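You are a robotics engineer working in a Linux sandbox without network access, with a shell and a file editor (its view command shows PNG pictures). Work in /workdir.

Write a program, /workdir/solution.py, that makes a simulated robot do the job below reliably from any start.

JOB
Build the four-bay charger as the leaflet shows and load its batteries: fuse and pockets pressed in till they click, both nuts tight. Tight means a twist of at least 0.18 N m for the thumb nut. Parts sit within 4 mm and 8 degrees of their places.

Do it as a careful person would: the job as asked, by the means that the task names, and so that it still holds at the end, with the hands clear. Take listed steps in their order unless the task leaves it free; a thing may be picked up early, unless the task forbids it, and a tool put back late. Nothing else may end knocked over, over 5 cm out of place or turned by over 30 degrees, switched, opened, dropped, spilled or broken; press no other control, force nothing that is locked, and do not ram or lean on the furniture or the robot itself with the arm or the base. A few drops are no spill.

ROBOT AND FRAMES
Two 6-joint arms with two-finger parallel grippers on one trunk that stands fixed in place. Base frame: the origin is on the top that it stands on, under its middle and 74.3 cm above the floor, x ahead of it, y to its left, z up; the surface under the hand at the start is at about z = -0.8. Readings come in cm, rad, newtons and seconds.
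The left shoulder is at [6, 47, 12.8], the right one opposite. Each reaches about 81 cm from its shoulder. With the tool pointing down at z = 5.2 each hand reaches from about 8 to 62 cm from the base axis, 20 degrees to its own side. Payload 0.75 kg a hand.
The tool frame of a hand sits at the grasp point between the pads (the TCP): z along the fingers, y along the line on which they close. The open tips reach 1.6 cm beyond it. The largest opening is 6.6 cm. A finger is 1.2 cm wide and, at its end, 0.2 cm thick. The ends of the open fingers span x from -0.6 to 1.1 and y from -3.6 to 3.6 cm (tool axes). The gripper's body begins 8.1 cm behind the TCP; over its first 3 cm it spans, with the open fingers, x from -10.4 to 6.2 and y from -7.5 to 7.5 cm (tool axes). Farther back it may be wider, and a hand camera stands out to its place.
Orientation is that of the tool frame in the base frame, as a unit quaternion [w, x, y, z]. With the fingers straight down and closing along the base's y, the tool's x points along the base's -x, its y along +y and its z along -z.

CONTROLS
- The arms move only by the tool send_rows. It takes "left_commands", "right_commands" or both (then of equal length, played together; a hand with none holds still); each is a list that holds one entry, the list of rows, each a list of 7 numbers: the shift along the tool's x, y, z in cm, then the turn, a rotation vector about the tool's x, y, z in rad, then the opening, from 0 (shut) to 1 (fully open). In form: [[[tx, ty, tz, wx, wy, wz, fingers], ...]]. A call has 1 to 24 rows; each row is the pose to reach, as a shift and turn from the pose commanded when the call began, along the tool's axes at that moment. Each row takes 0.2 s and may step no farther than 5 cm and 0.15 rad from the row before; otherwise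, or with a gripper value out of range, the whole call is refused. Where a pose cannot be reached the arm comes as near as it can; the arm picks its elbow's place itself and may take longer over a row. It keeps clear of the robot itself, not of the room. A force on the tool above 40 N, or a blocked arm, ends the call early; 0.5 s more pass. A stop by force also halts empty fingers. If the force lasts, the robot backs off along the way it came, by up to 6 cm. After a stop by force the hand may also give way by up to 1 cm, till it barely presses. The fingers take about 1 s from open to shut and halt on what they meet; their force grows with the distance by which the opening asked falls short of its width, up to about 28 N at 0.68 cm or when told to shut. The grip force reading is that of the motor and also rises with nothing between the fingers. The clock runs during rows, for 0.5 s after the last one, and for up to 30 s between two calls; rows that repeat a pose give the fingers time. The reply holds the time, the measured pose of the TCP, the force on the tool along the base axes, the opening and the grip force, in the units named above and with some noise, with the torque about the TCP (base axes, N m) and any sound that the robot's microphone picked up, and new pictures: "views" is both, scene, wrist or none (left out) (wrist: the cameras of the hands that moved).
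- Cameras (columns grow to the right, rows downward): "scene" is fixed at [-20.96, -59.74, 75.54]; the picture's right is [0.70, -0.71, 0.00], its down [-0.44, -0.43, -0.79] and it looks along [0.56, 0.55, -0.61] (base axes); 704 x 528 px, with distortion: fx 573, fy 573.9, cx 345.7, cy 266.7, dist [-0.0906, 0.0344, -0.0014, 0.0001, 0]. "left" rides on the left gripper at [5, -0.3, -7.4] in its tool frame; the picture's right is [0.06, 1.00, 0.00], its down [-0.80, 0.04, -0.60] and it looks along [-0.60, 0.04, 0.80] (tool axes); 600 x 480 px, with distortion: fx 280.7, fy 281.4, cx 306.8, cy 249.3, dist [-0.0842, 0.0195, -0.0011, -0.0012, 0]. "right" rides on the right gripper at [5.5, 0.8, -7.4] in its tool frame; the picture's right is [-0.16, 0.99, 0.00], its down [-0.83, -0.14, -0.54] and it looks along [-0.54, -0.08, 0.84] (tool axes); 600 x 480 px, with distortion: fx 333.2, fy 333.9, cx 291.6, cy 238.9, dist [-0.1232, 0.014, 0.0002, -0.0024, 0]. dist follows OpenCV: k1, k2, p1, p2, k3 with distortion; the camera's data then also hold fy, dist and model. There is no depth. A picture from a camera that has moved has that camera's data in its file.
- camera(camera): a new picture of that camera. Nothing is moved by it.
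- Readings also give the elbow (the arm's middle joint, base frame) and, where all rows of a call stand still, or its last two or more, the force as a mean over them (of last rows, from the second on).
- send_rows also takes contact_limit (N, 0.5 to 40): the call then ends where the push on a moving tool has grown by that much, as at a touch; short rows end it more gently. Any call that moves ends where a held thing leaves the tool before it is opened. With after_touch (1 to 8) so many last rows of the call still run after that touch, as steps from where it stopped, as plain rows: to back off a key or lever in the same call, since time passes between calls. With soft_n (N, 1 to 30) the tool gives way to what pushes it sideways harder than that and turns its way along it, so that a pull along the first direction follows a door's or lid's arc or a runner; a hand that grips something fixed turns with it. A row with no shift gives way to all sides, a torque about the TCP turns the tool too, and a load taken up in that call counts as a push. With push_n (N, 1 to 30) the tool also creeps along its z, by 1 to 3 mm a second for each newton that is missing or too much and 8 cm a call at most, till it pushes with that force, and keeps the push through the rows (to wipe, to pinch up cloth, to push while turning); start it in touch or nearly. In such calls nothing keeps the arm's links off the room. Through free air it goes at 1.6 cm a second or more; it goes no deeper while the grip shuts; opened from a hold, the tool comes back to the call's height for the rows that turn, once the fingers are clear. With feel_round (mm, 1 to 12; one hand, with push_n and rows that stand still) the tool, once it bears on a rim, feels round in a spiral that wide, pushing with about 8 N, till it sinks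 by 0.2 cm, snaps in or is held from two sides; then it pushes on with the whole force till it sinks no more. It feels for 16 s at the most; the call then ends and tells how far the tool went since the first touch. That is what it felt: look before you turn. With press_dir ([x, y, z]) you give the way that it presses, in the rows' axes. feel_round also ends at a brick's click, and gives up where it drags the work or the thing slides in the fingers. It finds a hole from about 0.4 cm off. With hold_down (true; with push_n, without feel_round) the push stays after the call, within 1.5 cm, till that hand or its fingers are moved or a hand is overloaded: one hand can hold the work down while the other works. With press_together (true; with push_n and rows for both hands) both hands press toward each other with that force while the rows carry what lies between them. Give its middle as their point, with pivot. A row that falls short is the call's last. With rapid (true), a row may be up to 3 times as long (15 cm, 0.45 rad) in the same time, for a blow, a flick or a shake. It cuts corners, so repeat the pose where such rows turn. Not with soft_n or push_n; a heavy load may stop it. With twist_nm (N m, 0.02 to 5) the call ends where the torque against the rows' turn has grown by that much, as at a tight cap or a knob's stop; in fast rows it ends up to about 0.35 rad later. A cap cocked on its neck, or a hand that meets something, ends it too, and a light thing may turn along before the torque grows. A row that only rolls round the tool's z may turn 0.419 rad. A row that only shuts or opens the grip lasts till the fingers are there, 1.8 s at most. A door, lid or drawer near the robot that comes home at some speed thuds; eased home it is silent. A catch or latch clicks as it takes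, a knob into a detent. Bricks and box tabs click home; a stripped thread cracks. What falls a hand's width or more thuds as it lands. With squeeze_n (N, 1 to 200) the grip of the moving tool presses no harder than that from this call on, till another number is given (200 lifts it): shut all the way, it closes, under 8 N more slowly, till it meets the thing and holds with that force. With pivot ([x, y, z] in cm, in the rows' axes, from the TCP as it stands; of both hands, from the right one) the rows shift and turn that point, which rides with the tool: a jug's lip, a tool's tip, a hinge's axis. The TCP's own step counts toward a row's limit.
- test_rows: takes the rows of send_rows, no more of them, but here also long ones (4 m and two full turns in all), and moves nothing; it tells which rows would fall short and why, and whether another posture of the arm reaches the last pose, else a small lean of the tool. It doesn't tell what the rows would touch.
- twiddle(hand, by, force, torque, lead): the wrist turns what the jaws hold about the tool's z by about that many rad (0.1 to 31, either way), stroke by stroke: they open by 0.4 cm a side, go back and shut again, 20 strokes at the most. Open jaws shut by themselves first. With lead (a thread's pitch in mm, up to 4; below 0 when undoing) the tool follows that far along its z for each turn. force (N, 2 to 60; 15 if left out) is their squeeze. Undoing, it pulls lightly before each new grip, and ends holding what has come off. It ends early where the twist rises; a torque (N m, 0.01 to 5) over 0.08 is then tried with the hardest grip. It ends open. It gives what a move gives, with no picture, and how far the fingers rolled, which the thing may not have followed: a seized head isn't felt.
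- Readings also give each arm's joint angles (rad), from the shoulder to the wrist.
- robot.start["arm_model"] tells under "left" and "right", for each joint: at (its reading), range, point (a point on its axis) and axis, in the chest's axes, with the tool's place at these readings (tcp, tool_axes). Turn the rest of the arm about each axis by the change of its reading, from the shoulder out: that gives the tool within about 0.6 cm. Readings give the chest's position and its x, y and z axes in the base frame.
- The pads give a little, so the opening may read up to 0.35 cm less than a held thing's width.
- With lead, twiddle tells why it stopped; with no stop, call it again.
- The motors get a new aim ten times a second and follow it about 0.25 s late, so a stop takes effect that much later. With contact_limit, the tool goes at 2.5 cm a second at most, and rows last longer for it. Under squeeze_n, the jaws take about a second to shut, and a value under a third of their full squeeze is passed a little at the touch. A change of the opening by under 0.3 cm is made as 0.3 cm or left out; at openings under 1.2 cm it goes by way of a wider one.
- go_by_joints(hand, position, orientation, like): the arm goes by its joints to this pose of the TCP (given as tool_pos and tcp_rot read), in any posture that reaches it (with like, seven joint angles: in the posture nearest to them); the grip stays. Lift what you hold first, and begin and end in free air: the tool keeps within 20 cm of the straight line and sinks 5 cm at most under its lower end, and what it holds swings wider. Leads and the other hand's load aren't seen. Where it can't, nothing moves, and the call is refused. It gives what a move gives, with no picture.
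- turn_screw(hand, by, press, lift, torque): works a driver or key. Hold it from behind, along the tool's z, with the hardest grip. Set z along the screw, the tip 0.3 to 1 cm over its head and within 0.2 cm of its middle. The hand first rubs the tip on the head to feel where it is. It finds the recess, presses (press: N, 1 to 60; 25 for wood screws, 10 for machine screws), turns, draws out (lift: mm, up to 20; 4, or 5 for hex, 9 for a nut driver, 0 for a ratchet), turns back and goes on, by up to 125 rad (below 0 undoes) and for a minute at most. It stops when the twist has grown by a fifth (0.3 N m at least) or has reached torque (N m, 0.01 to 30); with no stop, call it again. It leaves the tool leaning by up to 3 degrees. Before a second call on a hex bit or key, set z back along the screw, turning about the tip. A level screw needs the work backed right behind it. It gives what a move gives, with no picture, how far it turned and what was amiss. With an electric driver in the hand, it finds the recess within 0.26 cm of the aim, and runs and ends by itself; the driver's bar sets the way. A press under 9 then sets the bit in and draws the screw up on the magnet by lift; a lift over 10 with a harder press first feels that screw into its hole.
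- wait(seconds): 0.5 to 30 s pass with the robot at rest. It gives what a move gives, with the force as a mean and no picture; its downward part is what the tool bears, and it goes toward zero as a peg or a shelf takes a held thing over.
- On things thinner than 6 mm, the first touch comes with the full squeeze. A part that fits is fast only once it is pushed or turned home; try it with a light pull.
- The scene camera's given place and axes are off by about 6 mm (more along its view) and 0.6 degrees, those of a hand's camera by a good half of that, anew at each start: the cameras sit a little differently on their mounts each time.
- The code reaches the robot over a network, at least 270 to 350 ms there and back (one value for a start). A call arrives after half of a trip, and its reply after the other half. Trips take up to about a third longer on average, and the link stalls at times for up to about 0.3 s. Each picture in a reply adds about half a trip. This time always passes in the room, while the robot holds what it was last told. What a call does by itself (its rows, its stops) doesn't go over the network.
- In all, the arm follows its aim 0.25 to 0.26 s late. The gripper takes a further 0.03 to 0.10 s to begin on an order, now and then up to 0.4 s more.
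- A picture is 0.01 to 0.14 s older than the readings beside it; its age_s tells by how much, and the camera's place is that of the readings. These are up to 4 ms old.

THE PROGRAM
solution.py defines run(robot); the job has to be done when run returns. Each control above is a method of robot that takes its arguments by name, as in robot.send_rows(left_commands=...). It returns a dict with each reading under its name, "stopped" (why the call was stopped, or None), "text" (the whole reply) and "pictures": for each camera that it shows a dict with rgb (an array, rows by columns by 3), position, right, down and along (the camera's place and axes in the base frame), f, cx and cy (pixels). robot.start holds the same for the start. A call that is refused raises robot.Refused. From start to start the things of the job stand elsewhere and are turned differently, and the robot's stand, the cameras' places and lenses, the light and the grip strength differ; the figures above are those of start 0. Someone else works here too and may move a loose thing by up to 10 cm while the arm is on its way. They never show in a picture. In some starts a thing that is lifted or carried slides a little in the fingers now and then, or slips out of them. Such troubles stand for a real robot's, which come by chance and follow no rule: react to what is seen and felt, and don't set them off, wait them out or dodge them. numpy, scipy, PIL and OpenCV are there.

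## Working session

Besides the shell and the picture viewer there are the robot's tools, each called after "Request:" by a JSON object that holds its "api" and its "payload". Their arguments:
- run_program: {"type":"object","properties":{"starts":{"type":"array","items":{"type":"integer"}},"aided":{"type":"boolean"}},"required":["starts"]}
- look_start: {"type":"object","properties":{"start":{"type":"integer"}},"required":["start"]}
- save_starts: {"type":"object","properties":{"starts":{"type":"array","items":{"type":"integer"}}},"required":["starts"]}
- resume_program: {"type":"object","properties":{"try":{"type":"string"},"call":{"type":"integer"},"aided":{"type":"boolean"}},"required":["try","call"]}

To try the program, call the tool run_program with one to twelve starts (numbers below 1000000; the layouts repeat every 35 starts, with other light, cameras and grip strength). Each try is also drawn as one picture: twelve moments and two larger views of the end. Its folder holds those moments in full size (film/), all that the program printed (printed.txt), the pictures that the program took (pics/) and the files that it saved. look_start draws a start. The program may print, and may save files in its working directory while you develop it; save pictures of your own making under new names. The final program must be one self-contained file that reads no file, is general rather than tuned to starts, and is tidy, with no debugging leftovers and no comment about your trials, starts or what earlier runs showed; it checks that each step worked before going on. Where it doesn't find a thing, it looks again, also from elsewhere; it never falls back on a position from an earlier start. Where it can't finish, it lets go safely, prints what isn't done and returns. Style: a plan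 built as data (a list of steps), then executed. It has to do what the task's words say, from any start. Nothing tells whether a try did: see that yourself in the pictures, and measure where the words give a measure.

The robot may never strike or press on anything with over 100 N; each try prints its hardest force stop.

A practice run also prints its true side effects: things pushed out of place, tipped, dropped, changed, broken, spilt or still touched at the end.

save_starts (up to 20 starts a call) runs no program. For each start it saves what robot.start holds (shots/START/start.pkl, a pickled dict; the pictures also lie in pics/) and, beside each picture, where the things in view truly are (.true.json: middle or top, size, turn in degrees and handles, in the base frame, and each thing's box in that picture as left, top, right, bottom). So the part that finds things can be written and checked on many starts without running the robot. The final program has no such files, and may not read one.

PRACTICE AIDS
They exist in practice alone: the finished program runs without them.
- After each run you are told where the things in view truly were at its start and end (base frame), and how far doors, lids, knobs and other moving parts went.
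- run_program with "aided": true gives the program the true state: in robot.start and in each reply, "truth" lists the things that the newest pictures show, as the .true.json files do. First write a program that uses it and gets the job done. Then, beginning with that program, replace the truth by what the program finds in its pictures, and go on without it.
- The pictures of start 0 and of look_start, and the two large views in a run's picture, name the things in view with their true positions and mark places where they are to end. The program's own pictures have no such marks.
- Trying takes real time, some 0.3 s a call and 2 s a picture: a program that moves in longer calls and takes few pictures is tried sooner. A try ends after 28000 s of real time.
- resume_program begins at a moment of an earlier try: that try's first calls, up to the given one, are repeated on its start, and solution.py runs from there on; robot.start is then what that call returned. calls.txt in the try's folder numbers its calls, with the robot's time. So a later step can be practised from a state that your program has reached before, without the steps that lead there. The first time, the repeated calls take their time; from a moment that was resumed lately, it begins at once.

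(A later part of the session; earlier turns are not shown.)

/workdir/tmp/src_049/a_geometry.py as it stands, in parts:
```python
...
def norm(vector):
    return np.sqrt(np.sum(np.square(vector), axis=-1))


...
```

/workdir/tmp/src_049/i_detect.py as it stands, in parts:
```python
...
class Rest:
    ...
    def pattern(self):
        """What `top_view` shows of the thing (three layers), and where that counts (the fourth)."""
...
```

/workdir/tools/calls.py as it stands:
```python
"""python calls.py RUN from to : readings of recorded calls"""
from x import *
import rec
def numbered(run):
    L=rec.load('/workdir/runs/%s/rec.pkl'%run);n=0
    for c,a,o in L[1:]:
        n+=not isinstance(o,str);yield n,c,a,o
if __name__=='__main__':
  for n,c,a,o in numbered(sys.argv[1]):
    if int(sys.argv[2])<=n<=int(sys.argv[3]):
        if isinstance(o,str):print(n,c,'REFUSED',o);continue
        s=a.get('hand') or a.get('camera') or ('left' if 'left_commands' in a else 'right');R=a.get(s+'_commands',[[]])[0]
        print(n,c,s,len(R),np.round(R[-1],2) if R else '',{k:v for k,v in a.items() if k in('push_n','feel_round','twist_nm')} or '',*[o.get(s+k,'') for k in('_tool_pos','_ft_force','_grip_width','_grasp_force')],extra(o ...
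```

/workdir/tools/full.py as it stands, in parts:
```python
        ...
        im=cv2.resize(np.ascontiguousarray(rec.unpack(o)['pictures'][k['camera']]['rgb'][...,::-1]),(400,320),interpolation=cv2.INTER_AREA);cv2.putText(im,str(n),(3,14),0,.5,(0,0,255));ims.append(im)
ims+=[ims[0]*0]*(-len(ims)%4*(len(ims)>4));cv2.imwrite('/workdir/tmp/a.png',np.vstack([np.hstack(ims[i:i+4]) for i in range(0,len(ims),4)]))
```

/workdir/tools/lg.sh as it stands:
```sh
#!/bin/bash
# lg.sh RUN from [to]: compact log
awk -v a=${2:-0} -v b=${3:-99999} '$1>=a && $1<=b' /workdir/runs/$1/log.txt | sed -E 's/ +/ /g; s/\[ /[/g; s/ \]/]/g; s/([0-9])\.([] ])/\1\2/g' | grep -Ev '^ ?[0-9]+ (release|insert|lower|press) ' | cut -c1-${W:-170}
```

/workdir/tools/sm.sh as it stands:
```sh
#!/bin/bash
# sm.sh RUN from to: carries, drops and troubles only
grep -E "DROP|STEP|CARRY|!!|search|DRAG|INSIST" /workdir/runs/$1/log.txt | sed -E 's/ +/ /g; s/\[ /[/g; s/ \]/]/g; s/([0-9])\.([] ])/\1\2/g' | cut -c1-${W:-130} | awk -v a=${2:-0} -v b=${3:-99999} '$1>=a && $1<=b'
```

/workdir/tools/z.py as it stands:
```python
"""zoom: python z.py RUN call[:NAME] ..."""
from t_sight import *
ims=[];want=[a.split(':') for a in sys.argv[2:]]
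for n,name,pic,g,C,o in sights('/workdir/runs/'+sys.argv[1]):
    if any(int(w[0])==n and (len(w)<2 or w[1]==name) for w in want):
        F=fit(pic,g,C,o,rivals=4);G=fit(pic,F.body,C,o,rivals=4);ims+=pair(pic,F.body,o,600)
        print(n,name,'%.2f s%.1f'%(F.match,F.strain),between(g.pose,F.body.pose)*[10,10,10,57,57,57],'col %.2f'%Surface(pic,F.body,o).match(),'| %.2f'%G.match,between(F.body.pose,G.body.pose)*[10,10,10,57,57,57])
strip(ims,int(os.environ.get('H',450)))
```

Request:
{"api": "run_program", "payload": {"starts": [70,71,72,73,74,76,79,80], "aided": true}}

```text
start 70: the program ran to its end; ended at 3402 s after 1791 calls; force stops 0; side effects: none; picture: runs/049_start70/film.png
truly, at the start (base frame, cm): charger chassis middle [29.0, 18.4, 2.9], turned -86.0 degrees; power supply middle [20.7, -16.5, 0.9], turned 172.0 degrees; circuit card middle [46.1, 21.4, 1.8], turned 87.0 degrees; circuit card middle [45.9, 17.7, 1.8], turned 87.0 degrees; circuit card middle [45.6, 14.1, 1.8], turned -92.0 degrees; circuit card middle [45.3, 11.9, 1.8], turned 88.0 degrees; cooling fan middle [17.2, 4.0, 1.2], turned 64.0 degrees; capacitor middle [6.4, 6.5, 1.0], turned 129.0 degrees; charger cover middle [43.5, 46.3, 3.1], turned -81.0 degrees; training pack middle [30.6, -9.8, 3.5], turned 82.0 degrees; training pack middle [35.3, -10.4, 3.5], turned -100.0 degrees; training pack middle [39.9, -11.1, 3.5], turned 82.0 degrees; training pack middle [44.5, -11.7, 3.5], turned 82.0 degrees; fuse middle [46.9, 29.2, -0.4], turned -12.0 degrees; thumb nut middle [62.5, -6.7, 0.0], turned -23.0 degrees; thumb nut middle [55.0, -7.4, 0.0], turned -76.0 degrees
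truly, at the end (base frame, cm): charger chassis middle [28.9, 18.5, 2.9], turned -86.0 degrees; charger cover middle [28.9, 18.5, 3.9], turned -86.0 degrees; training pack middle [33.3, 23.0, 9.4], turned -86.0 degrees; training pack middle [23.8, 22.2, 9.4], turned -86.0 degrees; training pack middle [34.0, 14.7, 9.4], turned -86.0 degrees; training pack middle [24.5, 13.9, 9.4], turned -86.0 degrees; thumb nut middle [29.6, 9.6, 6.2], turned -65.0 degrees; thumb nut middle [28.3, 27.4, 6.2], turned 157.0 degrees; battery pocket middle [23.9, 22.3, 6.3], turned 94.0 degrees; battery pocket middle [24.5, 14.0, 6.3], turned -86.0 degrees; battery pocket middle [33.4, 23.0, 6.3], turned -86.0 degrees; battery pocket middle [34.0, 14.7, 6.3], turned 95.0 degrees; copper sleeve middle [30.6, -39.0, 1.7], turned -35.0 degrees; clamp disc middle [38.4, -44.8, -0.1], turned -40.0 degrees; knurled collar middle [39.9, -35.2, -0.1], turned 91.0 degrees; cross hub middle [24.4, -34.2, 0.0], turned -137.0 degrees
199 The card: it slipped in the fingers.
321 The card: no grip brings it to its seat.
473 The capacitor: it slipped in the fingers.
840 The nut: the fingers came down on something.
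DONE
cpu 390

start 71: the program ran to its end; ended at 2331 s after 1188 calls; force stops 0; side effects: none; picture: runs/049_start71/film.png
truly, at the start (base frame, cm): charger chassis middle [33.6, 3.1, 3.3], turned -79.0 degrees; power supply middle [51.1, -36.1, 1.2], turned -12.0 degrees; circuit card middle [45.5, 16.1, 2.1], turned 98.0 degrees; circuit card middle [46.1, 12.4, 2.1], turned 98.0 degrees; circuit card middle [46.6, 8.6, 2.1], turned 98.0 degrees; circuit card middle [47.1, 4.9, 2.1], turned 98.0 degrees; cooling fan middle [26.0, -17.2, 1.5], turned -87.0 degrees; capacitor middle [15.0, -17.9, 1.3], turned -157.0 degrees; charger cover middle [39.3, 40.7, 3.5], turned -5.0 degrees; training pack middle [31.7, -24.9, 3.9], turned -99.0 degrees; training pack middle [36.5, -25.6, 3.9], turned 81.0 degrees; training pack middle [41.3, -26.4, 3.9], turned 81.0 degrees; training pack middle [46.0, -27.2, 3.9], turned 81.0 degrees; fuse middle [12.3, -7.3, -0.1], turned 64.0 degrees; thumb nut middle [57.0, -18.2, 0.3], turned 61.0 degrees; thumb nut middle [55.6, -22.2, 0.3], turned -111.0 degrees
truly, at the end (base frame, cm): charger chassis middle [33.6, 3.1, 3.3], turned -79.0 degrees; charger cover middle [33.5, 3.1, 4.3], turned -79.0 degrees; training pack middle [27.7, 6.4, 10.0], turned -79.0 degrees; training pack middle [37.5, 8.4, 10.0], turned -79.0 degrees; training pack middle [39.2, -0.1, 10.0], turned -79.0 degrees; training pack middle [29.5, -2.1, 10.0], turned -78.0 degrees; thumb nut middle [35.4, -5.9, 6.7], turned -117.0 degrees; thumb nut middle [31.7, 12.2, 6.7], turned 174.0 degrees; battery pocket middle [37.5, 8.3, 6.8], turned 101.0 degrees; battery pocket middle [39.2, -0.1, 6.8], turned 101.0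 degrees; battery pocket middle [29.5, -2.1, 6.8], turned 101.0 degrees; battery pocket middle [27.8, 6.4, 6.8], turned -79.0 degrees; cross hub middle [34.1, -44.1, 0.3], turned -67.0 degrees; loading coil middle [46.4, -41.3, 1.8], turned 48.0 degrees; clamp disc middle [34.4, -53.9, 0.1], turned -53.0 degrees; knurled collar middle [44.0, -48.2, 0.1], turned 147.0 degrees
590 The nut: it slipped in the fingers.
DONE
cpu 200

start 72: the program ran to its end; ended at 2973 s after 1464 calls; force stops 1, the hardest at 40 N; side effects: none; picture: runs/049_start72/film.png
truly, at the start (base frame, cm): charger chassis middle [31.0, -2.5, 3.3], turned -85.0 degrees; power supply middle [28.4, 21.5, 1.4], turned 16.0 degrees; circuit card middle [46.3, 6.1, 2.3], turned 110.0 degrees; circuit card middle [47.4, 2.9, 2.3], turned 110.0 degrees; circuit card middle [48.6, -0.3, 2.3], turned 110.0 degrees; circuit card middle [49.8, -3.5, 2.3], turned 110.0 degrees; cooling fan middle [48.2, -23.1, 1.7], turned -13.0 degrees; capacitor middle [55.3, -30.3, 1.5], turned 131.0 degrees; charger cover middle [44.5, 20.0, 3.5], turned -88.0 degrees; training pack middle [23.0, -38.0, 3.9], turned 52.0 degrees; training pack middle [26.4, -40.7, 3.9], turned 52.0 degrees; training pack middle [29.8, -43.4, 3.9], turned 52.0 degrees; training pack middle [33.2, -46.1, 3.9], turned 52.0 degrees; fuse middle [32.5, -18.0, 0.2], turned -31.0 degrees; thumb nut middle [19.8, -7.8, 0.6], turned -159.0 degrees; thumb nut middle [41.1, -47.4, 0.6], turned 138.0 degrees
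truly, at the end (base frame, cm): charger chassis middle [30.8, -2.4, 3.3], turned -86.0 degrees; charger cover middle [30.8, -2.5, 4.2], turned -86.0 degrees; training pack middle [26.6, -6.7, 9.4], turned -86.0 degrees; training pack middle [35.0, 1.7, 9.4], turned -86.0 degrees; training pack middle [35.5, -6.0, 9.4], turned -86.0 degrees; training pack middle [26.1, 1.1, 9.4], turned -86.0 degrees; thumb nut middle [30.2, 5.8, 6.3], turned -147.0 degrees; thumb nut middle [31.4, -10.7, 6.3], turned 125.0 degrees; battery pocket middle [26.1, 1.0, 6.4], turned -86.0 degrees; battery pocket middle [26.7, -6.7, 6.4], turned 94.0 degrees; battery pocket middle [35.0, 1.7, 6.4], turned 94.0 degrees; battery pocket middle [35.6, -6.0, 6.4], turned 95.0 degrees; battery holder middle [28.1, -42.1, 0.9], turned -38.0 degrees; cross hub middle [21.8, -54.6, 0.8], turned -105.0 degrees; knurled collar middle [39.8, -58.8, 0.5], turned 125.0 degrees; copper sleeve middle [30.0, -65.1, 2.6], turned -106.0 degrees
205 The card: it slipped in the fingers.
239 The card: it is not where it was.
362 The card: something is in the way where it was to stand.
1075 The pocket: it slipped in the fingers.
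DONE
cpu 392

start 73: the program ran to its end; ended at 3239 s after 1754 calls; force stops 0; side effects: none; picture: runs/049_start73/film.png
truly, at the start (base frame, cm): charger chassis middle [32.5, 6.1, 3.6], turned -89.0 degrees; power supply middle [13.2, -13.3, 1.5], turned -105.0 degrees; circuit card middle [49.7, 13.4, 2.5], turned 93.0 degrees; circuit card middle [49.9, 9.5, 2.5], turned 93.0 degrees; circuit card middle [50.8, 4.1, 2.5], turned 87.0 degrees; circuit card middle [50.3, 1.8, 2.5], turned 93.0 degrees; cooling fan middle [30.6, 24.7, 1.8], turned 13.0 degrees; capacitor middle [27.9, -15.1, 1.6], turned -35.0 degrees; charger cover middle [43.5, 36.8, 3.8], turned -86.0 degrees; training pack middle [39.9, -22.5, 4.3], turned 86.0 degrees; training pack middle [44.8, -22.9, 4.3], turned 86.0 degrees; training pack middle [49.8, -23.2, 4.3], turned 86.0 degrees; training pack middle [54.7, -23.5, 4.3], turned 85.0 degrees; fuse middle [13.7, -29.0, 0.2], turned 34.0 degrees; thumb nut middle [42.0, 20.7, 0.5], turned -35.0 degrees; thumb nut middle [13.5, 2.6, 0.5], turned -57.0 degrees
truly, at the end (base frame, cm): charger chassis middle [32.5, 6.1, 3.6], turned -89.0 degrees; charger cover middle [32.5, 6.1, 4.7], turned -90.0 degrees; training pack middle [37.6, 10.6, 10.6], turned -89.0 degrees; training pack middle [27.4, 10.5, 10.6], turned -89.0 degrees; training pack middle [37.5, 1.8, 10.6], turned -89.0 degrees; training pack middle [54.7, -23.5, 4.3], turned 85.0 degrees; thumb nut middle [32.3, 15.6, 7.1], turned 145.0 degrees; thumb nut middle [32.6, -3.4, 7.1], turned -178.0 degrees; battery pocket middle [27.4, 10.5, 7.2], turned 90.0 degrees; battery pocket middle [37.5, 10.6, 7.2], turned 90.0 degrees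; battery pocket middle [37.6, 1.8, 7.2], turned 91.0 degrees; battery pocket middle [27.5, 1.7, 7.2], turned -90.0 degrees; knurled collar middle [32.3, -43.2, 0.3], turned 74.0 degrees; copper sleeve middle [24.3, -52.7, 2.2], turned -126.0 degrees; cross hub middle [22.7, -41.3, 0.5], turned -80.0 degrees; clamp disc middle [39.6, -53.9, 0.4], turned -73.0 degrees
346 The fuse: it slipped in the fingers.
421 The fuse: it did not click.
422 The fuse: no grip brings it to its seat.
431 The fuse: it slipped in the fingers.
1233 The pocket: it slipped in the fingers.
1244 One view is left out: the left arm does not get there.
1645 The pack: no grip brings it to its seat.
1719 The pack: it cannot be dragged into the open.
1719 The pack: no grip brings it to its seat.
1736 The pack: it cannot be dragged into the open.
1736 The pack: no grip brings it to its seat.
GAVE UP at step 18 the pack could not be fitted
DONE
cpu 376

start 74: the program ran to its end; ended at 4180 s after 2056 calls; force stops 1, the hardest at 42 N; side effects: none; picture: runs/049_start74/film.png
truly, at the start (base frame, cm): charger chassis middle [25.2, 0.7, 2.8], turned 84.0 degrees; power supply middle [3.2, 27.4, 0.8], turned -136.0 degrees; circuit card middle [43.8, 3.6, 1.7], turned 101.0 degrees; circuit card middle [44.5, 1.5, 1.7], turned 99.0 degrees; circuit card middle [45.2, -3.4, 1.7], turned 101.0 degrees; circuit card middle [45.9, -6.9, 1.7], turned 101.0 degrees; cooling fan middle [40.5, -16.9, 1.1], turned 58.0 degrees; capacitor middle [54.2, -20.8, 0.9], turned -153.0 degrees; charger cover middle [38.4, 27.1, 2.9], turned -116.0 degrees; training pack middle [26.3, -31.9, 3.4], turned -91.0 degrees; training pack middle [30.9, -31.8, 3.4], turned 91.0 degrees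; training pack middle [35.4, -31.7, 3.4], turned 91.0 degrees; training pack middle [40.0, -31.6, 3.4], turned 91.0 degrees; fuse middle [26.1, -16.7, -0.4], turned -152.0 degrees; thumb nut middle [37.2, -10.3, -0.1], turned 106.0 degrees; thumb nut middle [20.1, -18.7, -0.1], turned 137.0 degrees
truly, at the end (base frame, cm): charger chassis middle [25.0, 0.3, 2.8], turned 84.0 degrees; charger cover middle [25.0, 0.3, 3.7], turned 84.0 degrees; training pack middle [19.9, -3.1, 9.1], turned 84.0 degrees; training pack middle [29.3, -4.1, 9.1], turned 84.0 degrees; training pack middle [20.7, 4.9, 9.1], turned 84.0 degrees; training pack middle [30.1, 3.9, 9.1], turned 84.0 degrees; thumb nut middle [25.9, 9.0, 5.9], turned 5.0 degrees; thumb nut middle [24.0, -8.3, 5.9], turned -51.0 degrees; battery pocket middle [30.1, 3.9, 6.1], turned -96.0 degrees; battery pocket middle [20.0, -3.2, 6.1], turned -96.0 degrees; battery pocket middle [20.8, 4.9, 6.1], turned -96.0 degrees; battery pocket middle [29.2, -4.2, 6.1], turned 84.0 degrees; loading coil middle [38.4, -45.4, 1.6], turned 38.0 degrees; knurled collar middle [35.2, -52.3, -0.2], turned 80.0 degrees; cross hub middle [20.6, -48.8, 0.0], turned -49.0 degrees; battery holder middle [33.1, -31.7, 0.2], turned 1.0 degrees
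229 The power supply: it is not to be found.
303 The power supply: no grip brings it to its seat.
438 The power supply: the fingers did not get hold of it.
476 The power supply: the fingers came down on something.
498 The power supply: it is not where it was.
598 The power supply: the fingers did not get hold of it.
684 The capacitor: it slipped in the fingers.
1699 The pocket: it is not to be seen in the fingers.
1913 The pack: it slipped in the fingers.
1964 The pack: it is not where it was.
DONE
cpu 561

start 76: the program ran to its end; ended at 1672 s after 676 calls; force stops 3, the hardest at 45 N; side effects: none; picture: runs/049_start76/film.png
truly, at the start (base frame, cm): charger chassis middle [20.0, 23.6, 2.8], turned -154.0 degrees; power supply middle [37.6, 48.4, 0.9], turned 79.0 degrees; circuit card middle [47.2, 24.2, 1.8], turned 57.0 degrees; circuit card middle [45.3, 21.2, 1.8], turned 57.0 degrees; circuit card middle [43.4, 18.2, 1.8], turned 57.0 degrees; circuit card middle [41.5, 15.2, 1.8], turned 57.0 degrees; cooling fan middle [29.0, 38.9, 1.2], turned -95.0 degrees; capacitor middle [37.6, 33.1, 0.9], turned 167.0 degrees; charger cover middle [52.0, 51.5, 3.0], turned -112.0 degrees; training pack middle [18.2, -6.6, 3.4], turned 56.0 degrees; training pack middle [21.9, -9.2, 3.4], turned 56.0 degrees; training pack middle [25.7, -11.8, 3.4], turned 56.0 degrees; training pack middle [29.5, -14.3, 3.4], turned 56.0 degrees; fuse middle [48.5, 0.3, -0.4], turned -128.0 degrees; thumb nut middle [26.3, 11.6, 0.0], turned -12.0 degrees; thumb nut middle [32.8, 13.1, 0.0], turned 28.0 degrees
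truly, at the end (base frame, cm): charger chassis middle [20.1, 23.5, 2.8], turned -155.0 degrees; power supply middle [37.6, 48.4, 0.9], turned 79.0 degrees; circuit card middle [21.1, 27.9, 2.0], turned 25.0 degrees; circuit card middle [23.9, 29.2, 2.0], turned 25.0 degrees; circuit card middle [30.3, 1.9, -0.4], turned -25.0 degrees; circuit card middle [18.2, 26.5, 2.0], turned 25.0 degrees; cooling fan middle [29.0, 38.9, 1.2], turned -95.0 degrees; capacitor middle [37.6, 33.1, 0.9], turned 167.0 degrees; charger cover middle [52.0, 51.5, 3.0], turned -112.0 degrees; training pack middle [18.2, -6.6, 3.4], turned 56.0 degrees; training pack middle [21.9, -9.2, 3.4], turned 56.0 degrees; training pack middle [25.7, -11.8, 3.4], turned 56.0 degrees; training pack middle [29.5, -14.3, 3.4], turned 56.0 degrees; fuse middle [48.5, 0.3, -0.4], turned -128.0 degrees; thumb nut middle [26.3, 11.6, 0.0], turned -12.0 degrees; thumb nut middle [32.8, 13.1, 0.0], turned 28.0 degrees
153 The card: it slipped in the fingers.
287 The card: no grip brings it to its seat.
296 The card: the fingers did not get hold of it.
315 The card: no grip brings it to its seat.
416 The card: it came down on the rim.
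GAVE UP at step 3 the card could not be fitted
cpu 185

start 79: the program ran to its end; ended at 2971 s after 1459 calls; force stops 0; side effects: none; picture: runs/049_start79/film.png
truly, at the start (base frame, cm): charger chassis middle [20.4, -3.9, 3.0], turned -35.0 degrees; power supply middle [26.5, -19.4, 1.1], turned -3.0 degrees; circuit card middle [40.9, -1.6, 1.9], turned -103.0 degrees; circuit card middle [40.0, -5.0, 1.9], turned 75.0 degrees; circuit card middle [39.9, -7.3, 1.9], turned -106.0 degrees; circuit card middle [38.3, -11.6, 1.9], turned 75.0 degrees; cooling fan middle [35.7, -41.8, 1.3], turned 39.0 degrees; capacitor middle [42.6, -25.8, 1.1], turned -166.0 degrees; charger cover middle [42.4, 26.1, 3.1], turned -95.0 degrees; training pack middle [22.0, -34.8, 3.5], turned 96.0 degrees; training pack middle [26.4, -34.4, 3.5], turned 96.0 degrees; training pack middle [30.7, -34.0, 3.5], turned 96.0 degrees; training pack middle [35.1, -33.5, 3.5], turned 96.0 degrees; fuse middle [40.8, -40.4, -0.1], turned -76.0 degrees; thumb nut middle [2.8, -32.9, 0.2], turned -162.0 degrees; thumb nut middle [1.3, -20.6, 0.2], turned -91.0 degrees
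truly, at the end (base frame, cm): charger chassis middle [20.2, -4.4, 3.0], turned -33.0 degrees; charger cover middle [20.2, -4.3, 3.9], turned -33.0 degrees; training pack middle [25.9, -2.6, 9.1], turned -33.0 degrees; training pack middle [14.5, -6.0, 9.1], turned -32.0 degrees; training pack middle [19.3, 1.6, 9.1], turned -33.0 degrees; training pack middle [21.1, -10.2, 9.1], turned -33.0 degrees; thumb nut middle [27.2, -9.0, 6.0], turned -106.0 degrees; thumb nut middle [13.1, 0.1, 6.0], turned 84.0 degrees; battery pocket middle [14.4, -6.0, 6.1], turned 147.0 degrees; battery pocket middle [19.3, 1.6, 6.1], turned 148.0 degrees; battery pocket middle [21.0, -10.2, 6.1], turned -33.0 degrees; battery pocket middle [25.9, -2.7, 6.1], turned -33.0 degrees; knurled collar middle [33.4, -51.0, 0.2], turned 50.0 degrees; loading coil middle [42.8, -51.9, 2.0], turned 71.0 degrees; battery holder middle [28.5, -34.2, 0.5], turned 6.0 degrees; cross hub middle [23.2, -54.4, 0.4], turned -100.0 degrees
111 The card: it slipped in the fingers.
204 The card: it is not where it was.
697 The nut: it is not to be found.
DONE
cpu 337

start 80: the program ran to its end; ended at 3230 s after 1660 calls; force stops 1, the hardest at 46 N; side effects: none; picture: runs/049_start80/film.png
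truly, at the start (base frame, cm): charger chassis middle [27.4, 0.5, 3.9], turned -94.0 degrees; power supply middle [42.2, -29.2, 1.8], turned 76.0 degrees; circuit card middle [43.6, 11.5, 2.7], turned 78.0 degrees; circuit card middle [42.6, 9.2, 2.7], turned 77.0 degrees; circuit card middle [41.8, 5.5, 2.7], turned 77.0 degrees; circuit card middle [40.9, 1.9, 2.7], turned 77.0 degrees; cooling fan middle [33.8, 18.5, 2.1], turned 91.0 degrees; capacitor middle [14.9, -2.4, 1.8], turned -179.0 degrees; charger cover middle [43.7, 32.6, 4.0], turned -84.0 degrees; training pack middle [11.7, -30.8, 4.5], turned 103.0 degrees; training pack middle [16.4, -29.7, 4.5], turned 103.0 degrees; training pack middle [21.1, -28.6, 4.5], turned 103.0 degrees; training pack middle [25.8, -27.6, 4.5], turned 103.0 degrees; fuse middle [28.9, -17.0, 0.5], turned 65.0 degrees; thumb nut middle [39.9, -2.9, 0.8], turned 79.0 degrees; thumb nut middle [40.3, -12.6, 0.8], turned -26.0 degrees
truly, at the end (base frame, cm): charger chassis middle [27.2, 0.4, 3.9], turned -94.0 degrees; charger cover middle [27.3, 0.4, 4.9], turned -94.0 degrees; training pack middle [32.5, 4.4, 10.6], turned -94.0 degrees; training pack middle [22.6, 5.1, 10.6], turned -94.0 degrees; training pack middle [22.0, -3.5, 10.6], turned -94.0 degrees; training pack middle [31.9, -4.2, 10.6], turned -94.0 degrees; thumb nut middle [27.9, 9.6, 7.2], turned -9.0 degrees; thumb nut middle [26.5, -8.8, 7.2], turned 29.0 degrees; battery pocket middle [22.0, -3.6, 7.3], turned 86.0 degrees; battery pocket middle [31.9, -4.3, 7.3], turned 86.0 degrees; battery pocket middle [22.6, 5.0, 7.3], turned -94.0 degrees; battery pocket middle [32.5, 4.3, 7.3], turned -94.0 degrees; loading coil middle [33.6, -47.3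, 2.4], turned 116.0 degrees; knurled collar middle [27.0, -52.7, 0.7], turned 141.0 degrees; cross hub middle [20.4, -43.5, 0.9], turned -56.0 degrees; insulator middle [41.6, -57.9, 0.9], turned -122.0 degrees
314 The fan: it slipped in the fingers.
393 The fan: it came down on the rim.
587 The nut: it slipped in the fingers.
1027 The nut: it is not where it was.
DONE
cpu 263
```

```bash
cd /workdir/tools; ./sm.sh 049_start76 140; grep ">>" ../runs/049_start{72,74,76,80}/log.txt | grep -i -v "snap\|left the tool" | cut -c1-200 | grep -i "force\|block" | head
```

```text
 150 DROP card [33 20 17]
 153 !! The card: it slipped in the fingers.
 224 search 0.66 [66 -21 -0] [1 -0 0] T[-4 1 1] t89 | 0.60 [66 -21 -0] [1 0 0] T[-4 0 2] t89
 224 CARRY card left final from [47 24] tilt 2 0 w0.79 cost 3.0
 255 STEP 2
 255 CARRY card left final from [41 15] tilt 0 0 w0.79 cost 3.1
 287 STEP 3
 287 !! The card: no grip brings it to its seat.
 287 !! The card: no grip brings it to its seat.
 287 CARRY card right via [29 0] from [68 -19] tilt 38 53 w4.61 cost 19.6
 296 !! The card: the fingers did not get hold of it.
 315 search 0.64 [68 -21 -1] [1 0 0] T[-4 -3 -7] t89 | 0.64 [68 -21 -1] [1 0 0] T[-4 -3 -6] t89
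 315 !! The card: no grip brings it to its seat.
 316 !! The card: no grip brings it to its seat.
 316 DRAG
 341 search 0.66 [66 -20 -1] [1 0 0] T[-4 -1 -4] t89 | 0.65 [66 -20 -1] [1 0 0] T[-4 -1 -4] t89
 341 !! The card: no grip brings it to its seat.
 359 search 0.61 [66 -20 -1] [-1 -0 0] T[-3 -1 -6] t89 | 0.61 [66 -20 -1] [-1 -0 0] T[-3 -1 -6] t89
 359 CARRY card right via [26 2] from [67 -19] tilt 30 30 w3.95 cost 24.4
 381 CARRY card left final from [26 2] tilt 45 45 w4.54 cost 11.4
 416 !! The card: it came down on the rim.
 437 CARRY card left final from [33 44] tilt 19 44 w4.44 cost 5.4
 462 !! The card: it came down on the rim.
 483 CARRY card left final from [33 44] tilt 19 45 w4.44 cost 7.3
 523 !! The card: it came down on the rim.
 545 CARRY card left final from [33 44] tilt 19 45 w4.48 cost 10.3
 581 !! The card: it came down on the rim.
 603 CARRY card left final from [33 44] tilt 19 45 w4.48 cost 11.9
 628 !! The card: it came down on the rim.
../runs/049_start72/log.txt: 362    >> send_rows stopped in row 3 (right hand): the force on the tool passed its limit at 40 N (the readings are from after the stop); the commanded pose is now the mea
../runs/049_start74/log.txt: 476    >> send_rows stopped in row 6 (left hand): the force on the tool passed its limit at 42 N (the readings are from after the stop); the commanded pose is now the meas
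../runs/049_start76/log.txt: 409    >> send_rows stopped in row 5 (left hand): the force on the tool passed its limit at 45 N (the readings are from after the stop); the commanded pose is now the meas
../runs/049_start76/log.txt: 513    >> send_rows stopped in row 3 (left hand): the force on the tool passed its limit at 40 N (the readings are from after the stop); the commanded pose is now the meas
../runs/049_start76/log.txt: 516    >> send_rows stopped in row 8 (left hand): the force on the tool passed its limit at 42 N (the readings are from after the stop); the commanded pose is now the meas
../runs/049_start80/log.txt: 340    >> send_rows stopped in row 1 (left hand): the force on the tool passed its limit at 46 N (the readings are from after the stop); the commanded pose is now the meas
```

```bash
cd /workdir/tools; W=150 ./lg.sh 049_start76 381 463 | grep -v "chassis ok" | uniq -f1 | head -60; python3 z.py 049_start76 398:card 404:card 415:card 416:card 2>&1 | tail -3; ls ../runs/049_start76/o_04[01]*card* ../runs/049_start76/o_039*card*
```

```text
 381 CARRY card left final from [26 2] tilt 45 45 w4.54 cost 11.4
 385 sight l card ok 0.58 n552 s2.4 [-0.3 0.4 -0.9 0.2 -1.2 0] T[-6 0 -1] t89
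 386 settle 0 0.150
 388 dip 0.30 
 390 grasp [1 0 -4.7 0 -0.1 0] w4.44
 392 sight l card ok 0.70 n740 s0.4 [-0.7 0.1 -0.1 -0.1 -0.7 0] T[-6 -1 0] t89
 396 sight l card ok 0.59 n739 s0.3 [-0 -0 0.2 -0.1 0.2 0] T[-5 0 -2] t1
 399 sight r card ok 0.70 n406 s1.3 [-1.2 -0.1 1.4 -0.2 0.3 -0.1] T[-4 1 -1] t1
 405 settle 5 0.107
 407 sight r card ok 0.70 n391 s0.7 [-0.4 -0 -0.3 0 0.2 -0] T[-3 1 -1] t3
 407 sight l card ok 0.63 n766 s2.6 [1.1 0.2 0.6 0.2 -0.5 0.1] T[-4 1 -1] t3
 408 settle 1 0.020
 409 >> send_rows stopped in row 5 (left hand): the force on the tool passed its limit at 45 N (the readings are from after the stop); the commanded p
 409 dip 1.85 [-3.3 7.3 24.1 2.3 1.1 1.2] F[1 0 6] w4.44
 410 dip 0.12 0.08 [-3 7.3 23.6 1.9 0.9 1.5] F[-2 2 11] w4.44
 411 dip 0.12 0.13 [-2.4 6.8 23 1.4 0.6 1.9] F[0 0 10] w4.44
 412 dip 0.12 0.2 [-1.9 5.8 22.6 1.3 0.5 1.5] F[-2 0 12] w4.44
 413 >> send_rows the left tool went since the first touch: [0.31, -0.16, -0.31]
 414 push 8 {'feel_round': 3} [-2.3 9.8 20.1 0.2 -0.4 5.9] F[1 -2 4] w4.44
 416 sight r card ok 0.64 n383 s1.4 [-0.5 -0.1 -0.2 -0.1 -0 0] T[-4 1 -1] t1
 416 sight l card ok 0.62 n740 s2.0 [0.5 0 0.2 0.1 -0.1 0.1] T[-4 1 -1] t1
 416 !! The card: it came down on the rim.
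 420 sight l card ok 0.63 n751 s0.7 [0.3 0 -1.1 0.1 -0.1 0] T[-5 0 -1] t1
 437 work seen in 7 T[-4 0 -9] t0
 437 CARRY card left final from [33 44] tilt 19 44 w4.44 cost 5.4
 442 sight l card ok 0.62 n750 s0.3 [0 0 -0.3 0.1 0.1 -0] T[-5 1 -2] t0
 445 sight r card ok 0.66 n371 s1.4 [-0.6 -0.1 1.4 -0.2 0.1 -0.2] T[-5 1 0] t0
 448 settle 2 0.044
 450 sight r card ok 0.72 n315 s0.7 [-0.3 0 -0.3 0.1 0.2 -0.1] T[-4 1 -1] t3
 450 sight l card ok 0.63 n739 s1.9 [0.5 0.1 0.2 0.1 -0.2 0.2] T[-5 1 -1] t3
 454 settle 4 0.050
 455 dip 1.50 [0.2 0.2 8.6 -0.2 -0.7 0.2] F[0 4 13] w4.44
 456 dip 0.35 0.08 [1.1 -0.1 8.1 -0.9 -1.6 0.5] F[2 3 22] w4.44
 457 dip 0.12 0.13 [1.5 -0.4 8 -1.3 -2.2 0.9] F[2 6 28] w4.44
 458 dip 0.12 0.2 [1.6 -0.4 8 -1.3 -2.4 0.8] F[2 5 30] w4.44
 459 >> send_rows the left tool went since the first touch: [0.07, 0.03, -0.02]
 460 push 8 {'feel_round': 3} [0.7 -1.3 7.9 -2 -2.6 -1.5] F[0 1 2] w4.44
 462 sight r card ok 0.78 n229 s1.3 [-0.8 0.1 -0.3 0.4 0.4 0.1] T[-4 0 -2] t3
 462 sight l card ok 0.64 n724 s1.7 [0.5 0 0.3 0.1 0.2 0.2] T[-5 0 -1] t3
 462 !! The card: it came down on the rim.
    return _nx.concatenate(arrs, 1, dtype=dtype, casting=casting)
           ~~~~~~~~~~~~~~~^^^^^^^^^^^^^^^^^^^^^^^^^^^^^^^^^^^^^^^
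ValueError: need at least one array to concatenate
../runs/049_start76/o_0392_l_card.jpg
../runs/049_start76/o_0396_l_card.jpg
../runs/049_start76/o_0399_r_card.jpg
../runs/049_start76/o_0407_l_card.jpg
../runs/049_start76/o_0407_r_card.jpg
../runs/049_start76/o_0416_l_card.jpg
../runs/049_start76/o_0416_r_card.jpg
```

```bash
cd /workdir/tools; cat > ov.py <<'E'
"""ov.py RUN pattern.. : the logged overlays side by side"""
import sys,glob,cv2,numpy as np
ims=[]
for p in sys.argv[2:]:
    for f in sorted(glob.glob('/workdir/runs/%s/o_*%s*.jpg'%(sys.argv[1],p))):
        im=cv2.imread(f);im=cv2.resize(im,(450,360));cv2.putText(im,f.split('/')[-1][2:-4],(3,14),0,.5,(0,0,255));ims.append(im)
ims=ims[:6];ims+=[ims[0]*0]*(-len(ims)%3*(len(ims)>3));cv2.imwrite('/workdir/tmp/a.png',np.vstack([np.hstack(ims[i:i+3]) for i in range(0,len(ims),3)]))
E
python3 ov.py 049_start76 0407_r_card 0416_r_card 0462_r_card 0462_l_card; python3 calls.py 049_start76 404 410
```

```text
404 send_rows left 9 [-0.05  0.01  0.01 -0.   -0.    0.01  0.  ]  [16.99, 25.19, 3.7] [-1.3, 2.6, 23.8] 4.48 30.3 
405 send_rows left 9 [-0.03 -0.01 -0.01  0.   -0.    0.    0.  ]  [17.01, 25.2, 3.69] [-2.9, 4.4, 24.8] 4.48 29.6 
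406 camera right 0       
407 camera left 0       
408 send_rows left 9 [-0.06  0.04 -0.01 -0.   -0.01  0.    0.  ]  [17.12, 25.24, 3.68] [-3.5, 6.9, 25.3] 4.48 29.6 
409 send_rows left 9 [-0.88  1.18  1.94 -0.06  0.05 -0.06  0.  ]  [17.08, 25.2, 3.65] [1.3, 0.0, 5.9] 4.44 30.1 stopped in row 5 (left hand): the force on the tool passed its limit at 45 N (the readings are from after the stop); the commanded pose is now the measured one
410 send_rows left 24 [-0.16  0.14  0.27 -0.01  0.01 -0.01  0.  ]  [17.06, 25.19, 3.6] [-1.5, 2.1, 11.2] 4.44 29.9 
```

View /workdir/tmp/a.png

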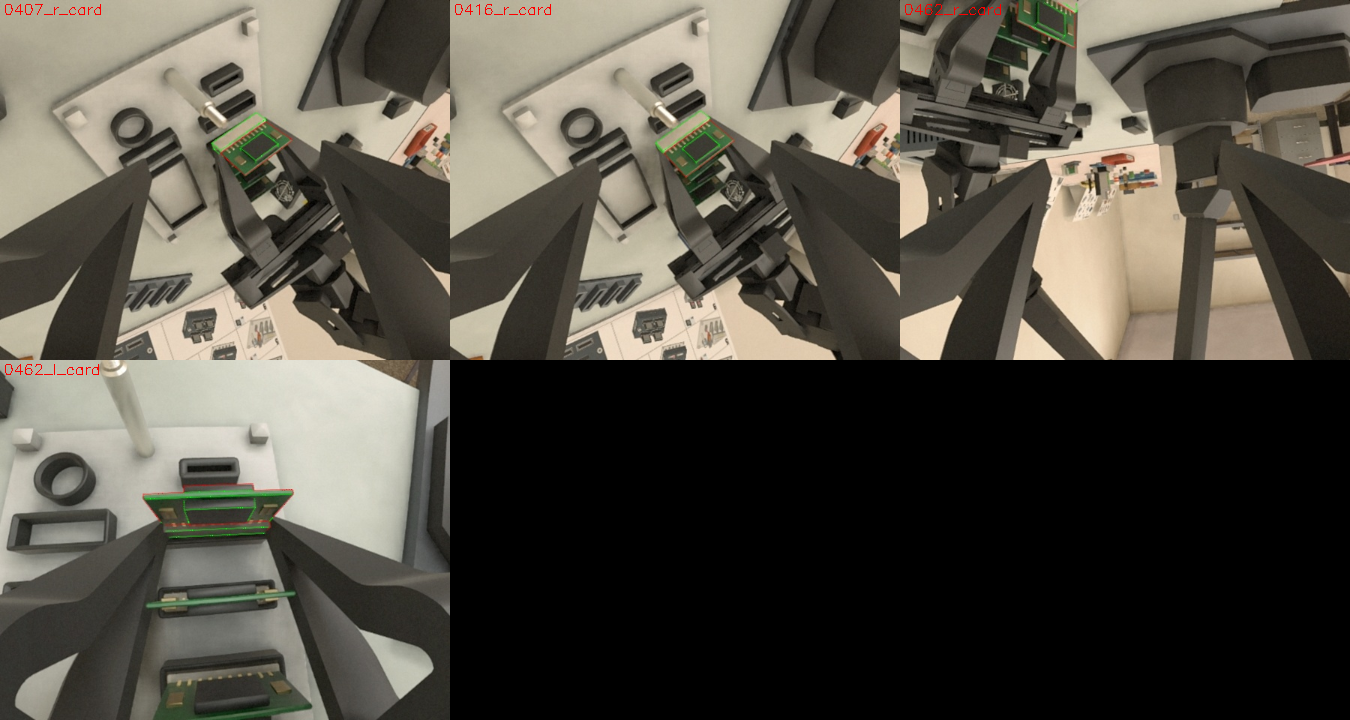

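```bash
cd /workdir/tools; W=130 ./lg.sh 049_start72 335 400 | grep -v "chassis ok" | uniq -f1 | head -32; python3 calls.py 049_start72 357 363 | cut -c1-150; echo; W=130 ./lg.sh 049_start80 311 395 | grep -v "chassis ok" | uniq -f1 | head -40; python3 calls.py 049_start80 337 342 | cut -c1-150
```

```text
 341 search 0.55 [23 -6 0] [-1 -0 -0.1] T[-3 0 -3] t106 | 0.55 [23 -6 0] [-1 -0 -0.1] T[-3 0 -3] t106
 341 CARRY card right via [19 -16] from [25 -6] tilt 51 45 w4.35 cost 16.8
 346 sight r card ok 0.43 n351 s2.2 [-0.6 -1.5 -5.6 -2 -0.1 0] T[3 1 -1] t106
 347 settle 0 0.074
 350 grasp [-0.1 0 -1.5 0 0.1 0] w4.28
 352 sight r card ok 0.59 n691 s2.6 [-3.7 0.3 3.2 0.6 9.1 0.2] T[0 0 -2] t106
 355 sight r card ok 0.60 n693 s0.4 [-0.2 -0 0.5 0 0.3 0.1] T[-4 -2 -4] t2
 358 sight l card ok 0.73 n327 s1.1 [-1.8 -0 0 -0.1 0.8 0.1] T[-2 -2 -3] t2
 361 dip 1.14 [-4.1 -3.4 8.3 -0.4 0.9 -0.7] F[-5 -4 34] w4.28
 362 >> send_rows stopped in row 3 (right hand): the force on the tool passed its limit at 40 N (the readings are from after the s
 362 dip 0.30 [-4.2 -3.4 8.6 -0.4 0.9 -0.8] F[2 1 5] w4.28
 362 !! The card: something is in the way where it was to stand.
 365 sight r card ok 0.58 n696 s0.7 [1.7 0 0.3 0.1 -0.8 0.1] T[-3 -2 -3] t0
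 365 CARRY card right via [21 -19] from [19 -16] tilt 54 35 w4.28 cost 16.7
 369 sight r card ok 0.64 n692 s0.2 [-0 -0 -0.1 -0 -0.1 0] T[-2 -3 -2] t90
 372 sight l card ok 0.70 n129 s1.6 [0.4 0.1 1.2 0.5 0.9 -0] T[-2 -1 -2] t90
 375 dip 0.23 [-1.2 -0.2 0 -0.2 0 0.1] F[-1 1 11] w4.28
 378 CARRY card right via [24 -23] from [21 -19] tilt 45 45 w4.35 cost 12.5
 382 sight r card ok 0.61 n563 s1.5 [-0 0.2 -1.6 -0.9 -0.7 0.1] T[-2 -2 -2] t89
 383 settle 0 0.117
 385 dip 0.20 
 387 grasp [0.6 0 -3.5 -0 -0 0] w4.28
 389 sight r card ok 0.67 n730 s0.5 [-0.2 0.1 -0.1 0.6 -1.2 -0.1] T[-1 -2 -2] t89
 393 sight r card ok 0.60 n735 s0.3 [0.1 -0.1 -0.1 -0.1 -0 0] T[-2 -2 -3] t1
 396 sight l chassis FAIL 0.00 n0 s0.0 [0 0 0 0 0 0] T[-2 -1 -10] t0
 396 sight l card ok 0.71 n261 s1.2 [-1.4 -0 -0.3 -0.1 0.5 0.2] T[-1 -2 -4] t1
 399 dip 0.17 [0.8 0.6 -1 0 -0 0.1] F[2 1 3] w4.28
357 send_rows left 23 [ 21.93 -59.47  10.92   0.85   0.59  -0.41   1.  ]  [9.69, -12.23, 11.57] [-1.1, 6.9, 1.6] 6.6 0.1 
358 camera left 0       
359 send_rows right 5 [-1.84 -0.23  1.58  0.    0.03  0.02  0.  ]  [20.86, -15.57, 3.69] [0.5, -0.3, 6.9] 4.28 28.4 
360 send_rows right 5 [-1.08 -0.06  0.65  0.   -0.    0.    0.  ]  [20.95, -15.36, 3.46] [-4.8, -3.4, 24.8] 4.28 29.3 
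361 send_rows right 6 [-0.84 -0.31  0.85  0.02  0.02  0.02  0.  ]  [21.28, -15.34, 3.26] [-5.1, -3.8, 34.3] 4.28 28.8 
362 send_rows right 3 [-0.22 -0.08  0.22  0.    0.01  0.01  0.  ]  [21.29, -15.34, 3.29] [2.3, 1.1, 5.0] 4.28 28.8 stopped in row 3 (right hand): the 
363 send_rows left 23 [-16.04  16.77 -60.17  -0.85  -0.6    0.41   1.  ]  [33.11, 44.43, 31.67] [4.1, -0.5, 3.4] 6.6 0.0 

 311 DROP fan [36 11 11]
 314 !! The fan: it slipped in the fingers.
 315 LAY_DOWN
 332 search 0.77 [33 17 0] [-1 0 0] T[1 -1 -6] t90 | 0.77 [33 17 0] [1 -0 -0] T[1 -1 -6] t90
 332 CARRY fan left via [28 23] from [35 17] tilt 30 60 w4.21 cost 10.3
 335 sight l fan ok 0.82 n369 s1.5 [-1.2 -0.2 -1.7 0.3 -0.1 -0.1] T[3 -1 -5] t90
 336 settle 0 0.050
 338 dip 0.46 
 340 >> send_rows stopped in row 1 (left hand): the force on the tool passed its limit at 46 N (the readings are from after the st
 340 grasp [3.5 0 -3.4 0 0.7 -0] w4.54
 341 !! The fan: it slipped in the fingers.
 343 sight l fan ok 0.86 n396 s1.3 [-2.7 0.3 -0.9 0.7 0.7 -0.5] T[1 -1 -3] t90
 343 CARRY fan left via [19 19] from [35 17] tilt 31 60 w4.09 cost 9.2
 347 sight l fan ok 0.84 n395 s0.3 [0.1 -0.1 0 -0 -0.5 -0.1] T[1 -2 -3] t89
 351 sight r fan ok 0.81 n238 s2.1 [-1.1 -0.2 -0.2 -0.3 0.2 -0.1] T[0 0 -3] t89
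 354 dip 0.34 [0.8 1.3 2.5 -0.1 -0.8 0.5] F[2 1 14] w4.09
 357 CARRY fan left final from [19 19] tilt 7 7 w4.21 cost 3.4
 362 sight l fan ok 0.67 n284 s1.1 [-1.6 -0.3 0.4 -0.3 0.2 0.3] T[1 -2 -5] t90
 363 settle 0 0.039
 366 grasp [-0.7 0 0.4 -0 0.1 0] w4.09
 368 sight l fan ok 0.80 n458 s0.6 [1.3 -0.2 0.6 -0.3 -0.6 0.2] T[0 -1 -4] t90
 372 sight l fan ok 0.64 n423 s2.8 [1.6 0 -5 0.3 -1.1 -0.1] T[0 -1 -4] t90
 374 sight r fan ok 0.71 n195 s1.7 [2.4 -0 1.6 -0.2 -4.8 0] T[0 -1 -3] t90
 380 settle 5 0.092
 382 sight r fan ok 0.68 n149 s2.1 [-1.1 0 -0.5 -0.1 2.6 0] T[0 -1 -4] t90
 382 sight l fan ok 0.65 n420 s2.6 [-1.1 0.1 -0.4 0.3 2 -0.1] T[0 -1 -4] t90
 390 settle 8 0.030
 391 dip 0.89 [-1.4 -0.8 2.2 -0.4 0.5 0.1] F[-3 7 0] w4.09
 393 sight r fan ok 0.64 n89 s1.1 [-1.4 -0.1 0.6 -0.2 2.7 -0] T[0 1 -3] t89
 393 sight l fan ok 0.44 n413 s2.1 [-3.8 0.2 -0.6 0.1 5.2 0.1] T[0 3 -3] t89
 393 !! The fan: it came down on the rim.
337 send_rows left 6 [ 0.02 -0.07  3.01  0.    0.   -0.    0.94]  [31.42, 18.48, 1.41] [-16.6, 13.4, 21.3] 6.32 2.2 
338 send_rows left 3 [-0.32 -0.1   0.34  0.01 -0.01  0.    0.94]  [31.46, 18.39, 1.39] [-18.7, 16.0, 27.2] 6.34 2.6 
339 send_rows left 1 [-0.1  -0.08 -0.26  0.    0.    0.    0.94]  [31.45, 18.39, 1.38] [-14.0, 10.8, 23.4] 6.34 2.9 
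340 send_rows left 2 [0. 0. 0. 0. 0. 0. 0.]  [31.88, 18.9, 1.4] [0.2, -0.4, 0.7] 4.54 0.1 stopped in row 1 (left hand): the force on the tool passed i
341 send_rows left 7 [ 2.01  0.34 -2.97 -0.01  0.01 -0.    0.  ]  [31.74, 19.02, 4.12] [0.7, 0.4, -4.5] 4.09 33.0 
342 send_rows left 9 [ 3.44  0.39 -5.65 -0.01  0.01 -0.    0.  ]  [31.77, 18.58, 10.65] [0.4, -0.6, -4.5] 4.09 32.5 
```

```bash
cd /workdir/tools; cat > /tmp/t.py <<'E'
from calls import *
A=[];B=[]
for run in sorted(glob.glob('/workdir/runs/049_*'))+sorted(glob.glob('/workdir/runs/047_*'))[:4]:
    run=run.split('/')[-1];hi=[]
    for n,m,k,o in numbered(run):
        if m!='send_rows' or isinstance(o,str):continue
        s='left' if 'left_commands' in k else 'right';F=o[s+'_ft_force'];p=o[s+'_tool_pos']
        if p[2]>18:A.append((F[2],math.hypot(p[0]-6,abs(p[1]-(47 if s=='left' else -47)))))
        elif norm(np.array(F))>18 and 'push_n' not in k:hi.append('%d:%d'%(n,norm(np.array(F))))
    print(run,' '.join(hi)[:400])
A=np.array(A)
for lo,hi in((0,20),(20,30),(30,45),(45,90)):
    a=A[(A[:,1]>lo)&(A[:,1]<=hi),0];print(lo,len(a),np.percentile(a,[0,1,50,99,100]))
E
OMP_NUM_THREADS=1 python3 - < /tmp/t.py
```

```text
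049_start70 352:24 366:24
049_start71 
049_start72 360:25 361:34
049_start73 464:20 1264:29 1337:19 1402:20
049_start74 821:21 1567:21
049_start76 400:24 402:20 403:24 404:23 405:25 408:26 456:22 457:28 458:30 495:18 496:20 497:20 498:24 499:22 500:24 501:24 502:24 503:25 506:27 507:30 508:28 509:29 510:30 511:32 512:35 572:18 573:22 574:20 575:22 576:19 622:22 623:26 624:28
049_start79 415:18 1074:26 1075:32 1214:20 1215:34
049_start80 337:30 338:36 339:29 1464:18
047_start46 1067:18
047_start47 955:21 956:26 1702:32 1904:27
047_start48 
047_start50 
0 91 [-4.6  -4.33  1.5   3.53  3.8 ]
20 611 [-5.3 -4.4  2.3  4.4  5.3]
30 531 [-6.7  -5.57 -1.1   4.37  5.4 ]
45 590 [-8.6  -6.2  -1.9   4.63  6.7 ]
```

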